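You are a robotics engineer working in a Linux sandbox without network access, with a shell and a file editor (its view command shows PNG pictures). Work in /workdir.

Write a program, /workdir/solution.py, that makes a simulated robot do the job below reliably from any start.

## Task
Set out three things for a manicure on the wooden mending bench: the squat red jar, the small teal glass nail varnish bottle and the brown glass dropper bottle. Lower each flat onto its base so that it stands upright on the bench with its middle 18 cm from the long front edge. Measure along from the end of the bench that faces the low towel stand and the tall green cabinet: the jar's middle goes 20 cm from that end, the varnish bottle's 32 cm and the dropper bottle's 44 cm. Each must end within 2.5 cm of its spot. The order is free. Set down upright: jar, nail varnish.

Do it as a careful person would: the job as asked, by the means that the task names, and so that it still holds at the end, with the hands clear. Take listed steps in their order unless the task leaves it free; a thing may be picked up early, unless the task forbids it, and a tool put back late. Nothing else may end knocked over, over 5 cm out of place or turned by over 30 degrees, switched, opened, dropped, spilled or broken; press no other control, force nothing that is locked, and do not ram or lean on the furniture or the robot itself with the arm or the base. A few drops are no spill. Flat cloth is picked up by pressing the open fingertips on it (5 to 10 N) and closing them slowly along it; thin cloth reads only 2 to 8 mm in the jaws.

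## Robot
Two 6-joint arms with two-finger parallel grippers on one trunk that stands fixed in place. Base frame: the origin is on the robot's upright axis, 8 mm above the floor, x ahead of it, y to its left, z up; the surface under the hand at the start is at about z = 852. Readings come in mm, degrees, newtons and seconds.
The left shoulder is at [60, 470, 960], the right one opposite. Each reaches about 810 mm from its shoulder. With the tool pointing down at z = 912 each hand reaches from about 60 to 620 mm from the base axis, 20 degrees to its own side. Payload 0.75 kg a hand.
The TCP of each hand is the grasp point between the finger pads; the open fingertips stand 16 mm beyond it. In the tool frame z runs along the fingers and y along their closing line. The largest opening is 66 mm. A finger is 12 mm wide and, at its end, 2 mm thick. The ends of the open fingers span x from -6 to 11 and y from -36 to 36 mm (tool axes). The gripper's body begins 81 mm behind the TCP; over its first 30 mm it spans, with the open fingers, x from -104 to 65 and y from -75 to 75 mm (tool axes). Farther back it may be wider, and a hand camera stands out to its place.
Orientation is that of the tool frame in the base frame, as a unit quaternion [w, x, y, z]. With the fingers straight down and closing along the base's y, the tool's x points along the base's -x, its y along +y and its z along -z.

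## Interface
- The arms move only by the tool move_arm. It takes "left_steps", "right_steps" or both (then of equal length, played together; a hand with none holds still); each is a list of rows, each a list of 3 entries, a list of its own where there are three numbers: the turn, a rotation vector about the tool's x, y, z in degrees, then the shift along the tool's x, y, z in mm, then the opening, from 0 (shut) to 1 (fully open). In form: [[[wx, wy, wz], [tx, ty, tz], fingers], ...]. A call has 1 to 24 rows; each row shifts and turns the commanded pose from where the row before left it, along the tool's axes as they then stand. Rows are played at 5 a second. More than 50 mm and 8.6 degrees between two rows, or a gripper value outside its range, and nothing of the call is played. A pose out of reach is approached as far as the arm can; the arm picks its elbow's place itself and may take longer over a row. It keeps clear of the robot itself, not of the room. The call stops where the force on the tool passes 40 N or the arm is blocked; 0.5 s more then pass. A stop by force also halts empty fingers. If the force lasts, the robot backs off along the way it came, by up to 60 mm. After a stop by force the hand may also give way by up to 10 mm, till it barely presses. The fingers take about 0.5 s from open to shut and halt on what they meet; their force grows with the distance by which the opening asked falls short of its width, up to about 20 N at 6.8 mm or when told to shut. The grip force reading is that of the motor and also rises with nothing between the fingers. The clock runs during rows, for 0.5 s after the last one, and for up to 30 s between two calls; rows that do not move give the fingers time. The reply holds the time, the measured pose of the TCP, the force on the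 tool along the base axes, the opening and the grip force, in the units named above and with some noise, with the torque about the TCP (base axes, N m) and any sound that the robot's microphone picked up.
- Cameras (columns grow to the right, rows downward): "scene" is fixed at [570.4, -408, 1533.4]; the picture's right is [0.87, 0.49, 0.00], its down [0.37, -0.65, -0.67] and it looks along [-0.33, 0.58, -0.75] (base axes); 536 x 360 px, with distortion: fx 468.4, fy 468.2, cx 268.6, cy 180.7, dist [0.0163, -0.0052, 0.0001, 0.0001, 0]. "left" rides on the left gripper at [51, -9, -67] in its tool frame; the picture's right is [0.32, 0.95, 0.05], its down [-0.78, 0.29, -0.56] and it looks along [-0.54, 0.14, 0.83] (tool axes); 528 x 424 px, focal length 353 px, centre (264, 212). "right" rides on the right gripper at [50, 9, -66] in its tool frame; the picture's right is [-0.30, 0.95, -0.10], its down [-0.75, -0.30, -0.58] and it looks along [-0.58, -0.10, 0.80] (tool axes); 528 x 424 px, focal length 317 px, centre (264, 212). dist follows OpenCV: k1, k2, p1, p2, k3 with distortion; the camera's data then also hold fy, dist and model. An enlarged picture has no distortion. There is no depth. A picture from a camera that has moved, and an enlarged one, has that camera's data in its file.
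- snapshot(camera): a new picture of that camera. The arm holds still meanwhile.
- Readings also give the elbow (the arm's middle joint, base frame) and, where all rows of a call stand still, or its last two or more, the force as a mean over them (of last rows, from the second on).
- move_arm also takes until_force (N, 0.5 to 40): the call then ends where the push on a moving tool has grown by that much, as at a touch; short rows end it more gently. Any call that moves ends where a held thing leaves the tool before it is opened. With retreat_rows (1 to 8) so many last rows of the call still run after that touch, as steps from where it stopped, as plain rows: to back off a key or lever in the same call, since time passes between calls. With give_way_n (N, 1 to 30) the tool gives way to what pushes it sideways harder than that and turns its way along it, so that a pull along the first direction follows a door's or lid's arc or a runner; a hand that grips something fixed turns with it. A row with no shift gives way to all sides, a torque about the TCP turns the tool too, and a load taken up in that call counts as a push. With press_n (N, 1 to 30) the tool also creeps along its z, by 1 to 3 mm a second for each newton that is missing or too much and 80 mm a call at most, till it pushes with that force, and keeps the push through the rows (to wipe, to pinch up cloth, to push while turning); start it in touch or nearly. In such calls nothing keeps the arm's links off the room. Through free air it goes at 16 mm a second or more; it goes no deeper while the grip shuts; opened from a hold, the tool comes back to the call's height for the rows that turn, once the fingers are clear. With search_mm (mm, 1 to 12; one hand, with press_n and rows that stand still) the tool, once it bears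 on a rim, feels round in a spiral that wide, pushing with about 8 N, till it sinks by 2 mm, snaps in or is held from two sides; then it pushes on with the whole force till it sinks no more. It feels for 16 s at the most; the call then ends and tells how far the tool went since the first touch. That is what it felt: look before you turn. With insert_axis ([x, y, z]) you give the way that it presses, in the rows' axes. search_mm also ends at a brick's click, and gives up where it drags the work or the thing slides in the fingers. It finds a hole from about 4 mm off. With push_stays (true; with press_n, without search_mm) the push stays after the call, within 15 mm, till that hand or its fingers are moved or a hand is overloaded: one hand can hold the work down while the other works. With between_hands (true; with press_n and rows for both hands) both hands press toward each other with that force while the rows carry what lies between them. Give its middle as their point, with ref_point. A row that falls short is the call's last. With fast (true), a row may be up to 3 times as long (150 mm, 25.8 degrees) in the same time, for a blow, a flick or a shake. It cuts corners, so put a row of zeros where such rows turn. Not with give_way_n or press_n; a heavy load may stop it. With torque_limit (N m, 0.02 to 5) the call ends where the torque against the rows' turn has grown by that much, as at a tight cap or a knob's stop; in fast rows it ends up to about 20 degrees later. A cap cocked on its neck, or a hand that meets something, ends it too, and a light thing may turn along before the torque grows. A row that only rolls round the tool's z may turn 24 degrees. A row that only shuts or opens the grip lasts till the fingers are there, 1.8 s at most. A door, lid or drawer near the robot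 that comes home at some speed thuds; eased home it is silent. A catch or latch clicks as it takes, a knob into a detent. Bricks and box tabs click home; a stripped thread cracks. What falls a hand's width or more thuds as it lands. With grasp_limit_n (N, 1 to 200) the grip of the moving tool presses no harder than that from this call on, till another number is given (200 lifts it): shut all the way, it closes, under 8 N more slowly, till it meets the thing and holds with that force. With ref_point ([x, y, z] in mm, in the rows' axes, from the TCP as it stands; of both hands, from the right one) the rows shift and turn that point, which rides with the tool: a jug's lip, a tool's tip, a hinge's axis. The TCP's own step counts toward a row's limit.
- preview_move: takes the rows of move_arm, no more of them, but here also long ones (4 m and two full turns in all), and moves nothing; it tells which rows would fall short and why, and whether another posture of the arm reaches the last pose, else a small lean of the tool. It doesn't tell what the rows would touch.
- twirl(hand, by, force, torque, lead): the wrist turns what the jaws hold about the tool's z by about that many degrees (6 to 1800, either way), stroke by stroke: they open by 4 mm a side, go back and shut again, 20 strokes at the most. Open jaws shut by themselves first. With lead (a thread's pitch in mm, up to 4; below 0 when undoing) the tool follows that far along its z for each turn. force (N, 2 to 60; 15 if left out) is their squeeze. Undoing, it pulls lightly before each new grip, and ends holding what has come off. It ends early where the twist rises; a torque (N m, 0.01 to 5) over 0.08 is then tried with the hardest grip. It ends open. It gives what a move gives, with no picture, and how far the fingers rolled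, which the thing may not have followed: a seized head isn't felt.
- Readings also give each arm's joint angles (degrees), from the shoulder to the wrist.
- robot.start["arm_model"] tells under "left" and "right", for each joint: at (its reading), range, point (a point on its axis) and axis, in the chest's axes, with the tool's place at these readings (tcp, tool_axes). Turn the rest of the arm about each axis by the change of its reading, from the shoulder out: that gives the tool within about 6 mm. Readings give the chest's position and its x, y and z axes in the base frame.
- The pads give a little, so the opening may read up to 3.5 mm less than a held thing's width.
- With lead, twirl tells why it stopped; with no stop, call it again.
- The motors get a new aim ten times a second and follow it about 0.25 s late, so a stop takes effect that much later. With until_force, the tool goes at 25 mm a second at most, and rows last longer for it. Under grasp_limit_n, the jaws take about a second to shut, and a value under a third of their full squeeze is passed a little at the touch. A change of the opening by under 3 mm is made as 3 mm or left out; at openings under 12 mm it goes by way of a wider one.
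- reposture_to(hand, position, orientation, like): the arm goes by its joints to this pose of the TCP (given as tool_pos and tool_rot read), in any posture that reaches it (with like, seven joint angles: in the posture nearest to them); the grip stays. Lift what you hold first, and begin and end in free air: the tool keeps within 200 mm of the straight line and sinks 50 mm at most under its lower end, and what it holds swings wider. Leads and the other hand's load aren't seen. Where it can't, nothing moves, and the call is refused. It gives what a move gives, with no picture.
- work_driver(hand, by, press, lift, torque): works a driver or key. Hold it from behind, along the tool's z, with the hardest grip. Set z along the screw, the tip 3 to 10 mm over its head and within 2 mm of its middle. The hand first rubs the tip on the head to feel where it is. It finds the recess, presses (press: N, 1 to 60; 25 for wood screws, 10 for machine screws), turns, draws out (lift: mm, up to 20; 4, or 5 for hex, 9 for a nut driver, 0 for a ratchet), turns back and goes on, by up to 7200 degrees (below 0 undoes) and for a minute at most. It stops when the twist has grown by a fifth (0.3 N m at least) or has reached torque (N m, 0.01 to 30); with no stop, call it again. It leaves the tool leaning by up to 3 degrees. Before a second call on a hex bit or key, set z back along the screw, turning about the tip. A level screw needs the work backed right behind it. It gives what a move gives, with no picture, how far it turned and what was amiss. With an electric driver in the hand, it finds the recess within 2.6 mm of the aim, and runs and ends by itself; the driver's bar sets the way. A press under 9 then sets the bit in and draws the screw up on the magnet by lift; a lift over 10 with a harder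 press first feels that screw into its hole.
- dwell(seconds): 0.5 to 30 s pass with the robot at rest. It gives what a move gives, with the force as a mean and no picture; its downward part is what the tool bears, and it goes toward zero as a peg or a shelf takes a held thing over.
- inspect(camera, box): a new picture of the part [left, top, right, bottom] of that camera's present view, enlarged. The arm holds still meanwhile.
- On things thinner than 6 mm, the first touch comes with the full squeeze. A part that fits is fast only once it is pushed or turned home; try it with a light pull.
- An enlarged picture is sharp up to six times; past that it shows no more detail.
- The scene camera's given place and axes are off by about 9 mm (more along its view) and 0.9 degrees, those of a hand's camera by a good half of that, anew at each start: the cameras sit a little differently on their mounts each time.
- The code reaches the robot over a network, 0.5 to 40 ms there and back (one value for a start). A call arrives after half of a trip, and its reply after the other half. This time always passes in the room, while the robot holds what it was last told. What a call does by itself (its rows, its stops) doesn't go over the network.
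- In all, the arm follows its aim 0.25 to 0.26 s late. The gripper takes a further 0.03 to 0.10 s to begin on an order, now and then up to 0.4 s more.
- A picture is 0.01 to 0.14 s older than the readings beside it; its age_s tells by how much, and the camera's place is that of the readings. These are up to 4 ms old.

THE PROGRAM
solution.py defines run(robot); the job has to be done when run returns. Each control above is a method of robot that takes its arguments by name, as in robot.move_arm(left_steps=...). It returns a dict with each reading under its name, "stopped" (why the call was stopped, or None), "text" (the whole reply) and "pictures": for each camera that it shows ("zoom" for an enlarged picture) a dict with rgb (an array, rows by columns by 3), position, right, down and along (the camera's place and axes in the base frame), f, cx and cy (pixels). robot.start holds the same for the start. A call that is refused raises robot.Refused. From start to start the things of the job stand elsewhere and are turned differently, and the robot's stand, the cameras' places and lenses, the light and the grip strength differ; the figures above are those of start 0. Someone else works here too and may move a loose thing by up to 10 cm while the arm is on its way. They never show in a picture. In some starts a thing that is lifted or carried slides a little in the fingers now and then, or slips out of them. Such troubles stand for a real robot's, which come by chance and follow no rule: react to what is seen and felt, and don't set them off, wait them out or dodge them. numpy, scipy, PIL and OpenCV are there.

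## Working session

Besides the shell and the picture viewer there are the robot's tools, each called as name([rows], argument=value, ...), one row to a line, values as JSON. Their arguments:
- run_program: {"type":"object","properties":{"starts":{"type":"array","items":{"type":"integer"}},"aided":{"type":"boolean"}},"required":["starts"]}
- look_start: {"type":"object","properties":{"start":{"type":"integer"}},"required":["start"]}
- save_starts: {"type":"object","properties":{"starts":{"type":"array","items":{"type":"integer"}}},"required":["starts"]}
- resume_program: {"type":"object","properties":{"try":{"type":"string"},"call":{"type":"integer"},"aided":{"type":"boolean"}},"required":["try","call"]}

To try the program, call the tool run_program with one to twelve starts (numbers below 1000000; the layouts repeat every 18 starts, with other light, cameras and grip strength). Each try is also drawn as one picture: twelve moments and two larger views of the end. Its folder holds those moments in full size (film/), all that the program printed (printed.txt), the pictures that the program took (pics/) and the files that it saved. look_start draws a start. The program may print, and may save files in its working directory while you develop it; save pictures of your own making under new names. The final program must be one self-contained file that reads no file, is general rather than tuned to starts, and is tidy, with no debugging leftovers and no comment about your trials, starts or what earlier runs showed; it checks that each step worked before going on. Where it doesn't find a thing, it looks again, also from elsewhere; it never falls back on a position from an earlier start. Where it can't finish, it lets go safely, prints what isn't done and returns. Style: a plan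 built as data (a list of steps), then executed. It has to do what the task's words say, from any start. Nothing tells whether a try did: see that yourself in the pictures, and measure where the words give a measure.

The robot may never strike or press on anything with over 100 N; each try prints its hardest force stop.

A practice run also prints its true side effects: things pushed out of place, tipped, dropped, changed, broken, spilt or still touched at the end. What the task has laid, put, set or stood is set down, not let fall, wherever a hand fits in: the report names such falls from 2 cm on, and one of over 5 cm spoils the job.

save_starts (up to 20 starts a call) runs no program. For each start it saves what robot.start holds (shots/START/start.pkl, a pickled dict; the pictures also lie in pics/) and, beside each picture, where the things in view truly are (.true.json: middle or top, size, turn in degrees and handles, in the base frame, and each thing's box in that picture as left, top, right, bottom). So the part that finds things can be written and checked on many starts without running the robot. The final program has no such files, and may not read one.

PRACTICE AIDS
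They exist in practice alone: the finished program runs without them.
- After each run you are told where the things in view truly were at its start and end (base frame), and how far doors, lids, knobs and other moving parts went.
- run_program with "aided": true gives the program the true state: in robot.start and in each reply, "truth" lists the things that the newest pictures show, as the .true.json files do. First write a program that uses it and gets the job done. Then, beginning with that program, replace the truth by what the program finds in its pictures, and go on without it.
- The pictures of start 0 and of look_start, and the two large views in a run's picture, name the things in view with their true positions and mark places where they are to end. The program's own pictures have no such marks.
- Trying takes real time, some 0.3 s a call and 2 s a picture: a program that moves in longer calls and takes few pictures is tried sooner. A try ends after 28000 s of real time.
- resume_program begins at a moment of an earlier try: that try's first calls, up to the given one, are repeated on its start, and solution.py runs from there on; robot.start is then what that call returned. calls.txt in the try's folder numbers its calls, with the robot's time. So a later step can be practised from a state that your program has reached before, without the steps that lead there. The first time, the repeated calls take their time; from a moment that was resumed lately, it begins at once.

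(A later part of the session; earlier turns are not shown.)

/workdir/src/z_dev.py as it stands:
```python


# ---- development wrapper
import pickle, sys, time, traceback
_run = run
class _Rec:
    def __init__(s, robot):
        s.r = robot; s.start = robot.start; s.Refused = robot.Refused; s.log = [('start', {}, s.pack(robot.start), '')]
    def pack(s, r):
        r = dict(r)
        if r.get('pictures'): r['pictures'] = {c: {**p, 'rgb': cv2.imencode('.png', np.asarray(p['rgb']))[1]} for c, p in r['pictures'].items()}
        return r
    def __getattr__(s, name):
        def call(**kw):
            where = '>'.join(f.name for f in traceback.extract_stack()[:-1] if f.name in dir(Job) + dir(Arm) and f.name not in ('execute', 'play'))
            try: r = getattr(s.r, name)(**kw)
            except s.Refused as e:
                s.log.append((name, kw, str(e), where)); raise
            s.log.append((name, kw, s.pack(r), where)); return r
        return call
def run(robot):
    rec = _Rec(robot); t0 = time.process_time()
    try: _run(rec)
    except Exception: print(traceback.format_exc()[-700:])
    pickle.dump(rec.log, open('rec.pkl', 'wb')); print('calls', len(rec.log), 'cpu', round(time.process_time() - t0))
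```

View /workdir/pics/a.png

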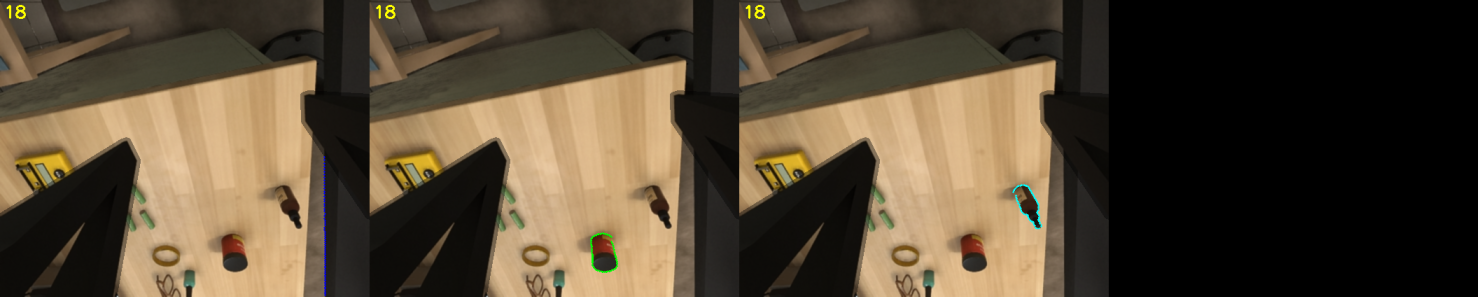

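```bash
cd /workdir && ls && cat build.sh && cat src/a_base.py src/b_see.py
```

```text
__pycache__
all.pkl
ana.py
build.sh
dev.py
e1.pkl
e2.pkl
ed.py
explib.py
fing.py
held.py
lag.py
lag2.py
moves.py
off.py
out.txt
pics
replay.py
res.py
runs
shots
solution.py
src
src_old
start0
sv.py
t1.py
t2.py
t3.py
t4.py
t5.py
t6.py
t7.py
t8.py
truth.py
vp.py
#!/bin/sh
cd /workdir; cat src/[a-e]_*.py > solution.py; [ "$1" = final ] || cat src/z_dev.py >> solution.py; python -m py_compile solution.py && wc -l solution.py
"""Stand a jar, a nail varnish bottle and a dropper bottle in a row on the mending bench.

Outlines of the bench, the things and the fingers, traced in many pictures, go into one
least-squares fit that also finds the errors of the cameras and the arms. From that fit a plan
is built as a list of steps. Each step is checked; after a mishap the robot looks again and
plans anew.

Units are mm, degrees and newtons. Poses are 4 x 4 matrices in the bench frame, unless they are
readings or commands: from the front corner of the top, x runs to the back and y along the edge.
"""
import copy
import itertools
from dataclasses import dataclass, field

import cv2
import numpy as np
from scipy import ndimage
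from scipy.spatial.transform import Rotation


# ---------------------------------------------------------------- the job

@dataclass(eq=False)
class Part:
    """A convex, round part of a thing."""
    colour: str        # key of View.likeness
    profile: tuple     # (height, radius) from bottom to top
    slack: float       # how far its true outline may stray from the profile


@dataclass(eq=False)
class Thing:
    name: str
    along: float       # its spot's distance from the bench's end
    parts: tuple       # from bottom to top
    spread: tuple      # how much its size and its slimness vary
    grip: float        # where it is held, as a share of its height
    widths: tuple      # least and greatest opening with it in the jaws
    opening: float     # opening with which the fingers go round it

    @property
    def height(self):
        return self.parts[-1].profile[-1][0]

    @property
    def radius(self):
        return max(r for part in self.parts for _, r in part.profile)


JAR = Thing("jar", 200, (
    Part("red", ((0, 23.5), (3, 26), (50, 26)), 0.5),
    Part("grey", ((50, 27), (61.5, 27), (63, 25.5)), 0.3),
), spread=(0.05, 0.01), grip=0.76, widths=(42, 62), opening=66)
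VARNISH = Thing("nail varnish", 320, (
    Part("teal", ((1, 13), (4, 14.8), (29, 14.8), (36, 8)), 1.8),
    Part("dark", ((36, 7.5), (70.5, 5.6), (72, 4.2)), 0.4),
), spread=(0.05, 0.07), grip=0.80, widths=(7, 20), opening=46)
DROPPER = Thing("dropper bottle", 440, (
    Part("label", ((0, 14.5), (2, 16), (44, 16)), 0.6),
    Part("brown", ((44, 16), (51, 16), (58, 13.1), (62, 9)), 0.4),
    Part("dark", ((62, 9.3), (74, 9.3)), 0.5),
    Part("dark", ((74, 5.1), (88, 6), (92, 3)), 0.5),
), spread=(0.03, 0.01), grip=0.52, widths=(25, 37), opening=60)
THINGS = (JAR, VARNISH, DROPPER)
DEPTH = 180            # the spots' distance from the front edge
TOLERANCE = 25
HANDS = ("left", "right")


# ---------------------------------------------------------------- geometry

UP = np.array([0.0, 0.0, 1.0])


def turn(degrees):
    return cv2.Rodrigues(np.radians(np.asarray(degrees, float)))[0]


def pose(position, axes=np.eye(3)):
    result = np.eye(4)
    result[:3, :3], result[:3, 3] = axes, position
    return result


def carried(frame, points):
    """Points given in a frame, in the axes that the frame is given in."""
    return np.asarray(points, float) @ frame[:3, :3].T + frame[:3, 3]


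def nudged(frame, change):
    """The frame shifted by change[:3] and turned about its own origin by change[3:]."""
    return pose(frame[:3, 3] + change[:3], turn(change[3:]) @ frame[:3, :3])


def shifted(frame, shift):
    return pose(frame[:3, 3] + shift, frame[:3, :3])


def difference(start, end):
    """The change that nudges start into end."""
    rotation = Rotation.from_matrix(end[:3, :3] @ start[:3, :3].T)
    return np.r_[end[:3, 3] - start[:3, 3], rotation.as_rotvec(degrees=True)]


def tool_axes(heading, lean):
    """Fingers closing on the level and leaning from straight down toward the heading."""
    return turn([0, 0, heading]) @ turn([0, -lean, 0]) @ np.diag([-1.0, 1.0, -1.0])


def resting(thing, place):
    """Frame of a thing that stands at (x, y), or lies at (x, y, heading of its top)."""
    if len(place) == 2:
        return pose([*place, 0])
    axes = turn(UP * place[2]) @ turn([0, 90, 0])
    return pose([*place[:2], thing.radius] - axes[:, 2] * thing.height / 2, axes)


def length(vectors):
    return np.linalg.norm(vectors, axis=-1)


def ramp(values, zero, one):
    return np.clip((values - zero) / (one - zero), 0, 1)


# ---------------------------------------------------------------- pictures

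FULL_OPENING = 66
# Outline of a finger as its hand's camera sees it: tool x, distance outward of the jaw, tool z.
FINGER = np.array([[18, 20.4, -30], [8.2, 1.5, 16], [8.2, 0, 16], [-1.7, 0, 16], [-17, 3.9, -30]])


def finger_outline(side, opening):
    return (FINGER + [0, opening / 2, 0]) * [1, side, 1]


def sampled(image, pixels):
    return cv2.remap(image, np.ascontiguousarray(pixels, np.float32), None, cv2.INTER_LINEAR)


def filled(shape, corners):
    mask = np.zeros(shape, np.uint8)
    return cv2.fillPoly(mask, [np.round(corners * 8).astype(np.int32)], 1, shift=3)


def grown(mask, pixels):
    return cv2.dilate(mask, cv2.getStructuringElement(cv2.MORPH_ELLIPSE, (2 * pixels + 1,) * 2))


class View:
    """One picture, freed of distortion, with the readings that go with it."""

    def __init__(self, camera, picture, arm=None):
        self.camera = camera
        self.focal = np.array([picture["f"], picture.get("fy", picture["f"])], float)
        self.centre = np.array([picture["cx"], picture["cy"]]) - 0.5
        rgb = np.asarray(picture["rgb"], np.float32)
        seen = np.ones(rgb.shape[:2], np.float32)
        if picture.get("dist") is not None:
            lens = np.vstack([np.c_[np.diag(self.focal), self.centre], [0, 0, 1]])
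            bend = np.asarray(picture["dist"], float)
            rgb, seen = cv2.undistort(rgb, lens, bend), cv2.undistort(seen, lens, bend)
        self.rgb = cv2.GaussianBlur(rgb, (0, 0), 0.7)
        self.light = self.rgb[..., 0] + self.rgb[..., 1]
        self.seen = (seen > 0.99).astype(np.float32)
        axes = np.column_stack([picture[k] for k in ("right", "down", "along")])
        self.eye = pose(picture["position"], Rotation.from_matrix(axes).as_matrix())
        self.tool = None
        if arm:
            self.tool, self.opening, self.jacobian = arm.tool, arm.opening, arm.jacobian()
            self.eye = np.linalg.inv(self.tool) @ self.eye
        self.likeness = {}

    def project(self, eye, points):
        local = (points - eye[:3, 3]) @ eye[:3, :3]
        return local[..., :2] / np.maximum(local[..., 2:], 5) * self.focal + self.centre

    def scale(self, eye, point):
        """Pixels per mm at a point."""
        return self.focal[0] / max((point - eye[:3, 3]) @ eye[:3, 2], 5)

    def shows(self, pixels):
        return sampled(self.seen, pixels[None])[0] > 0.99

    def sort_colours(self, bench_pixels):
        """Rate each pixel for each colour, relative to the wood, so that the light drops out."""
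        colours = sampled(self.rgb, bench_pixels[None])[0][self.shows(bench_pixels)]
        if len(colours) < 20:
            colours = self.rgb[self.seen > 0]
        wood = np.median(colours[colours[:, 0] >= np.percentile(colours[:, 0], 30)], axis=0)
        floor = 0.04 * wood[0]
        r, g, b = np.log((self.rgb + floor) / (wood + floor)).astype(np.float32).transpose(2, 0, 1)
        warm, cold = r - g, b - g
        dark = ramp(r, -0.6, -1.0) * ramp(warm, 0.35, 0.15) * ramp(warm, -0.6, -0.4)
        brown = ramp(g, -0.5, -0.85) * ramp(warm, -0.05, 0.1) * ramp(r, -0.2, -0.45)
        likeness = {
            "dark": dark,
            "grey": np.maximum(dark, ramp(b - r, 0.2, 0.35) * ramp(warm, -0.6, -0.4)),
            "red": ramp(warm, 0.25, 0.5) * ramp(r, -1.4, -0.9),
            "teal": ramp(warm, -0.12, -0.27) * ramp(cold, -0.12, -0.02),
            "brown": brown,
            "wood": ramp(abs(warm), 0.22, 0.14) * ramp(abs(cold), 0.3, 0.18) * ramp(r, -0.9, -0.6),
        }
        self.likeness = {colour: rate * self.seen for colour, rate in likeness.items()}

    def find_edges(self, pixels, normals, reach):
        """Move each pixel along its normal to the nearest clear step from dark to light."""
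        steps = np.linspace(-reach - 1, reach + 1, int(4 * reach) + 5)
        lines = pixels[:, None] + steps[:, None] * normals[:, None]
        outer = sampled(self.light, lines + 0.75 * normals[:, None])
        inner = sampled(self.light, lines - 0.75 * normals[:, None])
        rise = (outer - inner) / (outer.max(axis=1, keepdims=True) + 20)
        peaks = (rise[:, 1:-1] >= rise[:, :-2]) & (rise[:, 1:-1] > rise[:, 2:])
        merit = peaks * rise[:, 1:-1] * np.exp(-(steps[1:-1] / reach) ** 2)
        best, rows = merit.argmax(axis=1) + 1, np.arange(len(pixels))
        before, top, after = (rise[rows, best + k] for k in (-1, 0, 1))
        fine = np.clip((after - before) / np.maximum(4 * top - 2 * before - 2 * after, 1e-6), -1, 1)
        found = pixels + (steps[best] + fine * (steps[1] - steps[0]))[:, None] * normals
        return found, (merit.max(axis=1) > 0.025) & self.shows(found)


def part_hulls(view, eye, thing, frame):
    """For each part, the points of the thing that span its outline, and their pixels."""
    angles = np.linspace(0, 2 * np.pi, 36, endpoint=False)
    circle = np.c_[np.cos(angles), np.sin(angles), np.zeros_like(angles)]
    hulls = []
    for part in thing.parts:
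        points = np.vstack([circle * r + UP * z for z, r in part.profile])
        pixels = view.project(eye, carried(frame, points))
        order = cv2.convexHull(pixels.astype(np.float32), returnPoints=False)[:, 0]
        hulls.append((points[order], pixels[order]))
    return hulls


def outward_normals(corners):
    sides = np.roll(corners, -1, axis=0) - corners
    return sides[:, ::-1] * [1, -1] / (length(sides)[:, None] + 1e-9)


def silhouette(view, eye, thing, frame):
    """Evenly spread points of the thing on its outline, their normals and their slack."""
    hulls = part_hulls(view, eye, thing, frame)
    spacing = max(2.5 * view.scale(eye, carried(frame, UP * thing.height / 2)), 1.5)
    found = []
    for part, (points, pixels) in zip(thing.parts, hulls):
        points, ring = np.vstack([points, points[:1]]), np.vstack([pixels, pixels[:1]])
        way = np.r_[0, np.cumsum(length(np.diff(ring, axis=0)))]
        stops = np.linspace(0, way[-1], min(int(way[-1] / spacing) + 1, 150), endpoint=False)
        spread = np.column_stack([np.interp(stops, way, column) for column in points.T])
        normals = outward_normals(pixels)[np.searchsorted(way[1:-1], stops, side="right")]
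        beyond = view.project(eye, carried(frame, spread)) + 1.5 * normals
        free = np.ones(len(stops), bool)
        for _, other in hulls:
            free &= ((beyond[:, None] - other) * outward_normals(other)).sum(-1).max(axis=1) > 0
        found.append(np.c_[spread, normals, np.full(len(stops), part.slack)][free])
    found = np.vstack(found)
    return found[:, :3], found[:, 3:5], found[:, 5]


def level_shift(eye, ray, point):
    """The shift that takes a point onto a line of sight: on the level, unless that is too flat."""
    toward = point - eye[:3, 3]
    if ray[2] < -0.45 * length(ray):
        return ray * toward[2] / ray[2] - toward
    return ray * length(toward) / length(ray) - toward


def match(view, eye, thing, frame, reach):
    """Slide a drawing of the thing over the picture: best score and the level shift to it."""
    middle = carried(frame, UP * thing.height / 2)
    scale, pixel = view.scale(eye, middle), view.project(eye, middle)
    border = (reach + thing.radius) * scale
    if scale > 9 or (abs(pixel - view.centre) > view.centre + min(border, 250)).any():
        return 0.0, np.zeros(3)
    zoom = min(1.0, 0.8 / scale)
    hulls = [pixels * zoom for _, pixels in part_hulls(view, eye, thing, frame)]
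    corner = np.vstack(hulls).min(axis=0) - 6
    size = np.minimum(np.vstack(hulls).max(axis=0) - corner + 7, 300).astype(int)
    slide = int(reach * scale * zoom) + 1
    warp = np.c_[np.eye(2) * zoom, slide - corner]

    def overlap(image, mask):
        window = cv2.warpAffine(image, warp, tuple(int(n) for n in size + 2 * slide))
        return np.maximum(cv2.matchTemplate(window, mask.astype(np.float32), cv2.TM_CCORR), 0)

    masks, whole = {}, np.zeros(size[::-1], np.uint8)
    near_first = -1 if (eye[:3, 3] - middle) @ frame[:3, 2] > 0 else 1
    for part, hull in list(zip(thing.parts, hulls))[::near_first]:
        mask = filled(whole.shape, hull - corner) & ~whole
        masks[part.colour] = masks.get(part.colour, 0) | mask
        whole |= mask
    around = 1 - grown(whole, 1)
    total, weights = 0.0, 1e-6
    for colour, mask in masks.items():
        if colour in view.likeness:
            rim = grown(mask, 4) & around
            area = overlap(view.seen, mask)
            inside = overlap(view.likeness[colour], mask) / (area + 1)
            outside = overlap(view.likeness[colour], rim) / (overlap(view.seen, rim) + 1)
            total = total + np.sqrt(area) * np.log(np.maximum(inside - outside, 0.02))
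            weights = weights + np.sqrt(area)
    score = np.exp(total / weights) * ramp(overlap(view.seen, whole) / (whole.sum() + 1), 0.2, 0.7)
    _, best, _, where = cv2.minMaxLoc(score)
    pixel = pixel + (np.array(where) - slide) / zoom
    return best, level_shift(eye, eye[:3, :3] @ [*(pixel - view.centre) / view.focal, 1], middle)


# ---------------------------------------------------------------- the fit

CELL, MAP = 2.5, (160, 360)    # size and number of the cells in maps of the bench top


@dataclass(eq=False)
class Outline:
    """Points of a body, and where a picture shows the edge that they lie on."""
    view: View
    body: object       # "bench", "fingers" or a Thing
    points: np.ndarray
    pixels: np.ndarray
    normals: np.ndarray
    noise: np.ndarray
    place: object = "loose"    # key of the unknown that tells where the thing is
    slopes: dict = field(default_factory=dict)


@dataclass(eq=False)
class Sighting:
    """A thing as one picture shows it."""
    outline: Outline
    shift: np.ndarray  # from where it was sought
    score: float


class Fit:
    """Unknown poses, sizes and errors, fitted to outlines by robust least squares."""

    def __init__(self):
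        self.value, self.prior = {}, {}
        self.loose_frame = np.eye(4)

    def declare(self, key, spread, mean=0.0):
        spread = np.array(spread, float)
        self.value[key] = np.zeros_like(spread) + mean
        self.prior[key] = (self.value[key].copy(), spread)

    def base(self):
        """The robot's base frame."""
< truncated lines 387-418 >
...+= [("joints", view.camera), ("offset", view.camera), ("play", view)]
            if outline.body != "bench":
                keys += [("size", outline.body), outline.place]
        return keys

    def misfit(self, outline):
        view, body, points = outline.view, outline.body, outline.points
        if isinstance(body, Thing):
            points = carried(self.frame(body, outline.place) @ self.stretch(body), points)
        pixels = view.project(self.mount(view) if body == "fingers" else self.eye(view), points)
        gaps = ((pixels - outline.pixels) * outline.normals).sum(axis=1)
        return (gaps + self.value["swell", view.camera]) / outline.noise

    def slopes(self, outline, key):
        if key not in outline.slopes:
            value, base, columns = self.value[key], self.misfit(outline), []
            for i, step in enumerate(self.prior[key][1] * 1e-3):
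                value[i] += step
                columns.append((self.misfit(outline) - base) / step)
                value[i] -= step
            outline.slopes[key] = np.column_stack(columns)
        return outline.slopes[key]

    def solve(self, outlines, keys=None, leeways=(30, 10, 4, 2, 2)):
        """One Gauss-Newton round for each leeway: a misfit beyond it counts for little."""
        keys = keys or list(dict.fromkeys(k for o in outlines for k in self.unknowns(o)))
        ends = np.cumsum([len(self.value[key]) for key in keys])
        slots = {k: np.arange(end - len(self.value[k]), end) for k, end in zip(keys, ends)}
        mean, spread = (np.concatenate([self.prior[key][i] for key in keys]) for i in (0, 1))
        for leeway in leeways:
            normal = np.diag(spread ** -2)
            pull = (mean - np.concatenate([self.value[key] for key in keys])) / spread ** 2
            for outline in outlines:
                own = [key for key in self.unknowns(outline) if key in slots]
                slopes = np.hstack([self.slopes(outline, key) for key in own])
                misfit, index = self.misfit(outline), np.concatenate([slots[key] for key in own])
                weights = min(1, 12 / len(misfit)) / (1 + (misfit / leeway) ** 2)
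                normal[np.ix_(index, index)] += slopes.T * weights @ slopes
                pull[index] -= slopes.T @ (weights * misfit)
            change = np.linalg.solve(normal, pull)
            for key in keys:
                self.value[key] += change[slots[key]]


class World(Fit):
    """What the robot knows of the bench, the things and itself."""

    def __init__(self):
        super().__init__()
        self.outlines, self.places = [], {}
        self.declare("bench", [200, 200, 12, 10], mean=[280, -380, 857, 0])
        self.declare(("mount", "scene"), [6, 6, 8, 0.6, 0.6, 0.6])
        self.declare(("swell", "scene"), [0.3])
        for hand in HANDS:
            self.declare(("mount", hand), [3.5, 3.5, 4, 0.3, 0.3, 0.3])
            self.declare(("swell", hand), [0.3])
            self.declare(("joints", hand), [1, 1, 1, 2, 2, 2])
            self.declare(("offset", hand), [5, 5, 5, 2, 2, 2])
        for thing in THINGS:
            self.declare(("size", thing), thing.spread)

    def place(self, thing):
        return self.value[self.places[thing]].copy()

    def cover(self, view, thing, frame, without=None):
        """Mask of the pixels that a thing in this frame covers, leaving out parts of one colour."""
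        hulls = part_hulls(view, self.eye(view), thing, frame @ self.stretch(thing))
        return np.max([filled(view.seen.shape, pixels) for part, (_, pixels)
                       in zip(thing.parts, hulls) if part.colour != without], axis=0)

    def admit(self, view):
        """Give a new picture its unknowns, blank out the fingers and rate its colours."""
        if view.tool is not None:
            self.declare(("play", view), [1.5, 1.5, 1.5, 0.5, 0.5, 0.5])
            for side in (-1, 1):
                corners = view.project(self.mount(view), finger_outline(side, view.opening))
                corners[0] += 4 * (corners[0] - corners[1])
                corners[4] += 4 * (corners[4] - corners[3])
                view.seen *= 1 - grown(filled(view.seen.shape, corners), 5)
        top = np.mgrid[60:340:12, 60:760:12, 0:1].reshape(3, -1).T
        view.sort_colours(view.project(self.eye(view), top))

    def trace_fingers(self, views):
        """Find how a hand's camera sits from its fingers, which are dark in all its views."""
        view = copy.copy(views[0])
        view.light = np.percentile([v.light for v in views], 85, axis=0).astype(np.float32)
        key = ("mount", view.camera)
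        points, normals = [], []
        for side in (-1, 1):
            corners = finger_outline(side, view.opening)
            outward = -side * outward_normals(view.project(view.eye, corners))
            for i, first, last in ((0, 0.4, 0.95), (2, 0.2, 0.8), (3, 0.05, 0.6)):
                shares = np.linspace(first, last, 10)[:, None]
                points += list(corners[i] + shares * (corners[i + 1] - corners[i]))
                normals += [outward[i]] * len(shares)
        points, normals = np.array(points), np.array(normals)
        shifts = np.mgrid[-14:15, -14:15, -16:17:2].reshape(3, -1).T
        pixels = view.project(view.eye, points - shifts[:, None])
        light = np.log(cv2.GaussianBlur(view.light, (0, 0), 2) + 20)
        outer, inner = sampled(light, pixels + 4 * normals), sampled(light, pixels - 4 * normals)
        contrast = np.clip(outer - inner, -0.7, 0.7) * (np.minimum(outer, inner) > 0)
        self.value[key][:3] = shifts[contrast.sum(axis=1).argmax()]
        for reach in (6, 3, 2):
            pixels = view.project(self.mount(view), points)
            pixels, good = view.find_edges(pixels, normals, reach)
            if good.mean() < 0.5:
                self.value[key][:] = 0
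                return False
            outline = Outline(view, "fingers", points[good], pixels[good], normals[good], 0.4)
            self.solve([outline], [key], (reach * 2, reach))
        self.outlines.append(outline)
        return True

    def trace_bench(self, view, edge, reach):
        """Outline of the front edge (0) or the end (1), sought within reach of its last fit."""
        eye = self.eye(view)
        if eye[edge, 3] < 45 - reach:
            return None    # from outside, the side of the top would pass for the top
        inward, onward = np.eye(3)[edge], np.eye(3)[1 - edge]
        stops = np.arange(8.0, (900, 480)[edge], 6)
        across = np.arange(-reach - 120.0, reach + 120, 2)
        pixels = view.project(eye, stops[:, None, None] * onward + across[:, None] * inward)
        wood, seen = sampled(view.likeness["wood"], pixels), sampled(view.seen, pixels)
        light = np.log(sampled(view.light, pixels) + 20)
        step = np.clip(np.roll(light, -2, axis=1) - np.roll(light, 2, axis=1), 0, 0.6) / 0.6
        wide = ndimage.uniform_filter1d(wood, 15, axis=1)
        step *= np.roll(wide, -9, axis=1) * (1 - 0.7 * np.roll(wide, 9, axis=1))
        step *= ndimage.minimum_filter1d(seen, 9, axis=1) > 0.99
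        if not step.any():
            return None
        pivot = np.average(stops, weights=step.max(axis=1))
        offsets = np.flatnonzero(abs(across) <= reach)
        best, line = 0, None
        for slope in np.arange(-0.3, 0.3, 0.005):
            columns = offsets + np.round(slope * (stops[:, None] - pivot) / 2).astype(int)
            votes = np.take_along_axis(step, np.clip(columns, 0, len(across) - 1), 1).sum(axis=0)
            if votes.max() > best:
                best, line = votes.max(), across[offsets[votes.argmax()]] + slope * (stops - pivot)
        if best < 12:
            return None
        points = stops[:, None] * onward + line[:, None] * inward
        points = points[view.shows(view.project(eye, points))]
        pixels = view.project(eye, points)
        normal = outward_normals(pixels[[0, -1]])[0]
        normal *= np.sign(normal @ (view.project(eye, points[0] + inward) - pixels[0]))
        normals = np.tile(normal, (len(points), 1))
        pixels, good = view.find_edges(pixels, normals, 4)
        if good.sum() >= 12:
            straight = cv2.fitLine(pixels[good].astype(np.float32), cv2.DIST_WELSCH, 1, 0.01, 0.01)
            dx, dy, x, y = straight.ravel()
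            good &= abs((pixels - [x, y]) @ [dy, -dx]) < 1
        if good.sum() < max(16, len(good) / 2) or length(np.ptp(pixels[good], axis=0)) < 100:
            return None
        return Outline(view, "bench", (points * onward)[good], pixels[good], normals[good], 0.7)

    def find_bench(self, views, known):
        """Fit the front edge and the end, ever more narrowly; False unless both are seen twice."""
        others = [o for o in self.outlines if o.body != "bench" or o.view not in views]
        for reach in (60,) if known else (180, 90, 60):
            edges = [list(filter(None, (self.trace_bench(view, edge, reach) for view in views)))
                     for edge in (0, 1)]
            if not all(edges):
                return False
            self.outlines = others + edges[0] + edges[1]
            if reach > 90:
                self.solve(edges[0] + edges[1], ["bench"], (1000, 300, 100, 30))
            else:
                self.refine()
        return min(map(len, edges)) >= 2

    def refine(self):
        """Fit everything to everything, and drop the outlines that disagree with the rest."""
        self.solve(self.outlines)
        self.outlines = [o for o in self.outlines if np.median(abs(self.misfit(o))) < 2.5]

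    def trace_thing(self, view, thing, frame, reach):
        """Find the thing within reach of a frame and fit its outline; None if it isn't there."""
        eye, size = self.eye(view), self.value["size", thing].copy()
        sought = carried(frame @ self.stretch(thing), UP * thing.height / 2)
        for within in (reach, min(reach, 12)):
            score, shift = match(view, eye, thing, frame @ self.stretch(thing), within)
            frame = shifted(frame, shift)
        if score < 0.3:
            return None
        self.loose_frame = frame
        self.declare("loose", [15, 15, 15, 3, 3, 3])
        scale = view.scale(eye, carried(frame, UP * thing.height / 2))
        share = 0
        for within in (4, 3, 2, 1.2):
            shape = frame @ self.stretch(thing)
            points, normals, slack = silhouette(view, eye, thing, shape)
            pixels = view.project(eye, carried(shape, points))
            pixels, good = view.find_edges(pixels, normals, max(within * scale, 2))
            if good.sum() < 12:
                share = 0
                break
            noise = np.hypot(0.5, slack[good] * scale)
            outline = Outline(view, thing, points[good], pixels[good], normals[good], noise)
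            self.solve([outline], ["loose", ("size", thing)], (2 * within, within))
            frame = self.frame(thing, "loose")
            share = (abs(self.misfit(outline)) < 2).sum() / len(points)
        middle = carried(frame @ self.stretch(thing), UP * thing.height / 2)
        self.value["size", thing] = size
        if share < 0.4:
            return None
        return Sighting(outline, level_shift(eye, middle - eye[:3, 3], sought), score * share)

    def candidates(self, view, thing, places, reach):
        """The likeliest places of a thing in one picture, sought around the given ones."""
        eye, stretch = self.eye(view), self.stretch(thing)
        matches = [(*match(view, eye, thing, resting(thing, place) @ stretch, reach), place)
                   for place in places]
        matches.sort(key=lambda found: -found[0])
        return [place + shift[:len(place)] for score, shift, place in matches[:3] if score > 0.25]

    def find_thing(self, thing, views):
        """Give the thing the place on which most pictures agree; False unless two of them do."""
        places = np.mgrid[50:400:100, 50:900:100].reshape(2, -1).T
        tried, best = [], (0, None, [])
        for place in (p for view in views for p in self.candidates(view, thing, places, 70)):
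            if all(length(place - other) > 12 for other in tried):
                tried.append(place)
                frame = resting(thing, place)
                seen = list(filter(None, (self.trace_thing(v, thing, frame, 25) for v in views)))
                best = max(best, (sum(s.score for s in seen), place, seen), key=lambda b: b[0])
        score, place, seen = best
        if len(seen) < 2 or score < 0.9:
            return False
        self.settle(thing, place + np.median([s.shift for s in seen], axis=0)[:len(place)])
        for sighting in seen:
            self.record(sighting)
        return True

    def settle(self, thing, place):
        """Start a new unknown for a thing's place, leaving older outlines with the old one."""
        self.places[thing] = ("place", len(self.value))
        self.declare(self.places[thing], [30] * len(place), place)

    def record(self, sighting):
        outline = sighting.outline
        outline.place, outline.slopes = self.places[outline.body], {}
        self.outlines.append(outline)

    def follow(self, view, thing):
        """Update a thing's place from a new picture. Gives how far it has moved, if that shows."""
        place = self.place(thing)
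        sighting = self.trace_thing(view, thing, resting(thing, place), 30)
        if not sighting or sighting.score < 0.3:
            shown = self.cover(view, thing, resting(thing, place), "label") * view.seen > 0
            area = shown.sum() / view.scale(self.eye(view), [*place[:2], thing.radius]) ** 2
            bare = area > thing.radius * 30 and view.likeness["wood"][shown].mean() > 0.75
            return np.inf if bare else None
        scale = view.scale(self.eye(view), [*place[:2], thing.radius])
        if length(sighting.shift) < 4 + 8 / scale:
            self.record(sighting)
        elif scale > 1.5:
            self.settle(thing, place + sighting.shift[:len(place)])
            self.record(sighting)
        return max(length(sighting.shift) - 8 / scale, 0)

    def bare_wood(self, views):
        """Map of the bench top: how far each point is from the edges and from other belongings."""
        points = np.mgrid[:MAP[0], :MAP[1], :1][..., 0].transpose(1, 2, 0) * CELL
        other = np.zeros(MAP)
        for view in views:
            covers = [self.cover(view, thing, resting(thing, self.place(thing)))
                      for thing in self.places]
            counts = view.seen * (1 - grown(np.max(covers, axis=0), 6))
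            other += sampled(counts * (0.6 - view.likeness["wood"]), view.project(self.eye(view), points))
        for thing in self.places:    # deep shadows
            other[length(points[..., :2] - self.place(thing)[:2]) < thing.radius + 45] = 0
        other[:int(30 / CELL)] = other[:, :int(30 / CELL)] = 1
        return cv2.distanceTransform(np.uint8(other < 0.3), cv2.DIST_L2, 5) * CELL
```

```bash
cd /workdir && cat src/c_arm.py src/d_plan.py
```

```text
# ---------------------------------------------------------------- the arms

class Mishap(Exception):
    """A step did not work out."""


def backed(tool, distance):
    """The tool drawn back along its fingers."""
    return shifted(tool, -distance * tool[:3, 2])


def stages(start, end, shift, angle):
    """Poses along the straight way to the end, no more than this shift and angle apart."""
    way = difference(start, end)
    count = int(max(length(way[:3]) / shift, length(way[3:]) / angle)) + 1
    return [nudged(start, way * i / count) for i in range(1, count + 1)]


class Arm:
    """An arm with soft joints, steered by its readings and by what the fit knows of its errors."""

    JOINTS = [0, 1, 3, 4, 5, 6]

    def __init__(self, robot, world, hand):
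        self.robot, self.world, self.hand = robot, world, hand
        model = robot.start["arm_model"][hand]
        self.home, self.points, self.axes = (np.array(model[key], float)[self.JOINTS]
                                             for key in ("at", "point", "axis"))
        self.points += robot.start["chest position"]
        self.tcp = np.add(model["tcp"], robot.start["chest position"])
        # How far each joint trails its command when it runs backward and forward; learnt in use.
        self.lags = np.array([[-0.2, -2.5, -0.9, -0.1, -0.3, -0.1], [0.2, -0.2, 0.2, 0.1, 0.2, 0.1]])
        self.jaws, self.view = FULL_OPENING, None
        self.read(robot.start)
        self.command = self.tool

    def read(self, reply):
        w, x, y, z = reply[f"{self.hand}_tool_rot"]
        self.tool = pose(reply[f"{self.hand}_tool_pos"], Rotation.from_quat([x, y, z, w]).as_matrix())
        self.angles = np.array(reply[f"{self.hand}_joint angles"], float)[self.JOINTS]
        self.opening = reply[f"{self.hand}_gripper_width"]
        if reply.get("stopped") or "out of reach" in reply.get("text", ""):
            self.command = self.tool
            raise Mishap(f"the {self.hand} arm stopped: {reply.get('stopped') or 'out of reach'}")

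    def jacobian(self, further=0.0):
        """How the tool shifts and turns for a degree of each joint, with the joints turned further."""
        link, lines = np.eye(4), []
        for axis, point, angle in zip(self.axes, self.points, self.angles + further - self.home):
            lines.append((link[:3, :3] @ axis, carried(link, point)))
            link = link @ pose(point, turn(axis * angle)) @ pose(-point)
        tcp = carried(link, self.tcp)
        return np.column_stack([np.r_[np.radians(np.cross(axis, tcp - point)), axis]
                                for axis, point in lines])

    def pose(self):
        return self.world.true_tool(self.hand, self.tool, self.jacobian(), self.view)

    def strain(self, positions, axes):
        """How awkward these tool poses are for the arm; infinite where it can't take them."""
        shoulder = carried(self.world.base(), self.points[1])
        upper, fore = length(self.points[[2, 4]] - self.points[[1, 2]])
        wrist = positions - length(self.tcp - self.points[4]) * axes[:, 2] - shoulder
        span, level = length(wrist), length(wrist[:, :2])
        outward = wrist * [1, 1, 0] / level[:, None]
        dip = np.arccos(np.clip((span ** 2 + fore ** 2 - upper ** 2) / (2 * span * fore), -1, 1))
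        rise = (np.arctan2(wrist[:, 2], level) - dip)[:, None]
        bend = np.degrees(np.arccos((outward * np.cos(rise) + UP * np.sin(rise)) @ axes[:, 2]))
        twist = np.degrees(np.arccos(np.clip(np.cross(UP, outward) @ axes[:, 1], -1, 1)))
        spare = upper + fore - span
        possible = (spare > 18) & (span > 250) & (bend > 25) & (bend < 118) & (twist < 100)
        return np.where(possible, 2 * ramp(spare, 60, 18) ** 2 + (twist / 70) ** 2, np.inf)

    def swing(self, position, heading, lean):
        """Go through free air to a pose given in the base frame."""
        self.command, self.view = pose(position, tool_axes(heading, lean)), None
        x, y, z, w = Rotation.from_matrix(self.command[:3, :3]).as_quat().tolist()
        self.read(self.robot.reposture_to(hand=self.hand, position=self.command[:3, 3].tolist(),
                                          orientation=[w, x, y, z]))

    def play(self, commands, openings=None):
        rows = []
        for command, self.jaws in zip(commands, openings or [self.jaws] * len(commands)):
            shift, rotation = difference(self.command, command).reshape(2, 3) @ self.command[:3, :3]
            rows.append([rotation.tolist(), shift.tolist(), float(self.jaws / FULL_OPENING)])
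            self.command = command
        self.read(self.robot.move_arm(**{f"{self.hand}_steps": rows}))

    def set_jaws(self, opening):
        openings = [*np.linspace(min(self.opening, FULL_OPENING), opening, 5)[1:], opening]
        self.play([self.command] * len(openings), openings)

    def lag(self):
        return np.linalg.solve(self.jacobian(), difference(self.tool, self.command))

    def load(self, tool):
        """Factors for the lags: the shoulder's grows as the hand goes farther out."""
        lever = length((backed(tool, 120)[:3, 3] - self.points[1])[:2])
        return np.array([1, lever / 450, 1, 1, 1, 1])

    def glide(self, target, pace):
        """One stroke toward a true pose, leading each joint by the lag that it will have."""
        change = (difference(self.pose(), target).reshape(2, 3) @ self.world.base()[:3, :3]).ravel()
        before, lag = self.angles, self.lag()
        turns, commands, signs = 0.0, [], []
        for tool in (self.tool, nudged(self.tool, change)):
            jacobian = self.jacobian(turns)
            turns = np.linalg.solve(jacobian, change)
            ways = (turns > 0).astype(int), np.arange(6)
            signs.append(np.sign(turns) * (abs(turns) > 0.08))
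            lag = np.where(signs[-1], self.lags[ways] * self.load(tool), lag)
            commands.append(nudged(tool, jacobian @ lag))
        self.play(stages(self.command, commands[0], 12, 6) + stages(*commands, pace, 6))
        surprise = np.clip(self.lag() / self.load(self.tool) - self.lags[ways], -0.6, 0.6)
        ran = (self.angles - before) * signs[1] > 0.15
        gain = np.where(ran, 0.3, surprise * signs[1] > 0) * (signs[0] == signs[1])
        self.lags[ways] += gain * surprise

    def move(self, target, stroke=45, pace=12):
        """Go along a straight line to a true pose, stroke by stroke."""
        for stage in stages(self.pose(), target, stroke, stroke / 3):
            self.glide(stage, pace)

    def align(self, target, tolerance):
        """Correct the pose along those of the tool's axes on which it is out of tolerance."""
        for tries in itertools.count():
            tool = self.pose()
            miss = (target[:3, 3] - tool[:3, 3]) @ target[:3, :3]
            miss *= abs(miss) > np.multiply(tolerance, 1 if tries < 4 else 2)
            if not miss.any():
                return
            if tries == 7:
                raise Mishap(f"the {self.hand} hand does not get to its aim")
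            self.move(shifted(tool, target[:3, :3] @ miss))

    def look(self):
        self.view = View(self.hand, self.robot.snapshot(camera=self.hand)["pictures"][self.hand], self)
        return self.view


# ---------------------------------------------------------------- the plan

HOVER = 115        # the hand comes and goes this far over its grip, above the tallest thing
LIFT = 22          # things are carried low, and round one another
NEAR_ENOUGH = 12   # a thing that is seen this close to its spot is well within the tolerance


@dataclass
class Step:
    action: str        # a method of Job
    hand: str
    thing: Thing
    axes: np.ndarray   # of the tool
    place: np.ndarray  # of the thing


def spot(thing):
    return np.array([DEPTH, thing.along], float)


def in_place(thing, place):
    return len(place) == 2 and length(place - spot(thing)) < NEAR_ENOUGH


def gripping(world, thing, place, axes):
    """The tool's pose with the thing between the middles of its pads."""
    frame = resting(thing, place) @ world.stretch(thing)
    return pose(carried(frame, UP * thing.grip * thing.height) - 2 * axes[:, 0], axes)


def hovering(tool):
    return backed(tool, HOVER / -tool[2, 2])


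def gripper_points(opening):
    """Corners of the fingers and the gripper's body, all along their way in (tool frame)."""
    depths = np.linspace(-81, 16, 12)
    slices = [(-half, half, opening / 2 + np.interp(z, (-55, -30, 16), (27, 21, 3)), z)
              for z, half in zip(depths, np.interp(depths, (-55, 16), (25, 8)))]
    slices += [(-35, 35, 75, -81), (-35, 35, 75, -111), (-104, 0, 25, -81),
               (40, 72, 26, -60), (40, 72, 26, -111)]
    return np.array([(x, y, z - back) for rear, front, side, z in slices for x in (rear, front)
                     for y in (-side, side) for back in range(0, 100, 20)])


def crowding(clearance):
    return np.where(clearance > 0, 14 * ramp(clearance, 32, 0) ** 2, np.inf)


class Planner:
    """Chooses the order, the hands, their lean and the ways; hands a thing on where need be."""

    MOVE_COST = 8
    STOPS = np.mgrid[60:300:25, 70:800:35].reshape(2, -1).T.astype(float)

    def __init__(self, world, arms, bare_wood):
        self.world, self.arms, self.bare_wood = world, arms, bare_wood

    def strain(self, hand, tool, shifts):
        return np.max([self.arms[hand].strain(end[:3, 3] + np.pad(shifts, ((0, 0), (0, 1))), tool[:3, :3])
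                       for end in (tool, hovering(tool))], axis=0)

    def clearance(self, thing, tool, places):
        """Map of how far the tool and its load keep from the other things, shifted to each cell."""
        load = [turn(UP * angle) @ [thing.radius - 4, 0, 0] for angle in range(0, 360, 30)]
        points = np.vstack([carried(tool, gripper_points(thing.opening)), load])
        free = np.ones(MAP, np.uint8)
        for other in (other for other in places if other is not thing):
            frame = resting(other, places[other]) @ self.world.stretch(other)
            for part in other.parts:
                heights, radii = np.transpose(part.profile)
                ends = carried(frame, UP * heights[[0, -1], None])
                top = ends[:, 2].max() + radii.max() * length(frame[2, :2])
                hits = (ends[:, None] - points[points[:, 2] < top + 12]).reshape(-1, 3)
                hull = cv2.convexHull(np.round(hits[:, 1::-1] / CELL).astype(np.int32))
                cv2.fillConvexPoly(free, hull, 0)
                cv2.polylines(free, [hull], True, 0, int(2 * radii.max() / CELL))
        return np.minimum(cv2.distanceTransform(free, cv2.DIST_L2, 5), 100) * CELL

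    def options(self, thing, start, places, stops):
        """For each grip that can take the thing at start: the cost of ending at each stop, and a
        function for the cost of the straight ways from a place to the stops."""
        clutter = 3 * ramp(self.bare_wood - thing.radius, 25, -10) ** 2
        ends = np.vstack([start, stops])
        for hand, lean, heading in itertools.product(HANDS, (0, 12, 24, 36), range(-120, 121, 15)):
            tool = gripping(self.world, thing, (0, 0), tool_axes(heading, lean))
            costs = self.strain(hand, tool, ends) + (lean / 40) ** 2
            if np.isinf(costs[0]):
                continue
            clearance = self.clearance(thing, tool, places)

            def hazard(points, clearance=clearance):
                cells = points[..., ::-1] / CELL
                return crowding(sampled(clearance, cells)) + sampled(clutter, cells)

            def ways(place, hazard=hazard):
                return (0.25 + hazard(np.linspace(place, stops, 30)).mean(axis=0)) * (length(stops - place) + 1) / 50

            costs += hazard(ends[None])[0]
            if np.isfinite(costs[0]):
                yield hand, tool[:3, :3], costs[0] + costs[1:], ways

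    def moves(self, thing, places):
        """The cheapest move to the thing's spot, and that to a stop on the way: (cost, steps)."""
        start, goal = places[thing], spot(thing)
        stops = np.vstack([goal, self.STOPS])
        direct, halfway = [], []
        for hand, axes, costs, ways in self.options(thing, start, places, stops):
            outward = ways(start)
            totals = np.where(np.isfinite(costs), costs[0] + outward + ways(goal), np.inf)
            totals[1:] += 0.2
            best = totals.argmin()
            route = [stops[best], goal] if best else [goal]
            direct.append((totals[best], hand, axes, route))
            totals = (costs + outward)[1:] + self.onward[thing]
            totals[length(self.STOPS - start) < 50] = np.inf
            best = totals.argmin()
            halfway.append((totals[best], hand, axes, [self.STOPS[best]]))
        for choices in filter(None, (direct, halfway)):
            cost, hand, axes, route = min(choices, key=lambda choice: choice[0])
            if np.isfinite(cost):
                actions = [("take", start), *(("carry", place) for place in route),
                           ("set_down", route[-1])]
                yield cost + self.MOVE_COST, [Step(action, hand, thing, axes, place)
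                                              for action, place in actions]

    def onward_costs(self, thing):
        """What it costs to bring the thing from each stop to its spot, with the others in theirs."""
        options = self.options(thing, spot(thing), {t: spot(t) for t in THINGS}, self.STOPS)
        return np.min([np.full(len(self.STOPS), 100.0),
                       *(costs + ways(spot(thing)) for _, _, costs, ways in options)], axis=0)

    def plan(self):
        """Steps that bring the things to their spots, or as many of them as can be."""
        places = {thing: self.world.place(thing) for thing in self.world.places}
        self.onward = {thing: self.onward_costs(thing) for thing in places}

        def left_over(places):
            return [thing for thing in places if not in_place(thing, places[thing])]

        queue, best = [(0.0, places, [])], (len(left_over(places)), [])
        for _ in range(40):
            if not queue or best[0] == 0:
                break
            queue.sort(key=lambda state: state[0] + 2 * self.MOVE_COST * len(left_over(state[1])))
            spent, places, steps = queue.pop(0)
            if len(left_over(places)) < best[0]:
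                best = len(left_over(places)), steps
            for thing in left_over(places):
                for cost, more in self.moves(thing, places):
                    queue.append((spent + cost, {**places, thing: more[-1].place}, steps + more))
        return best[1]
```

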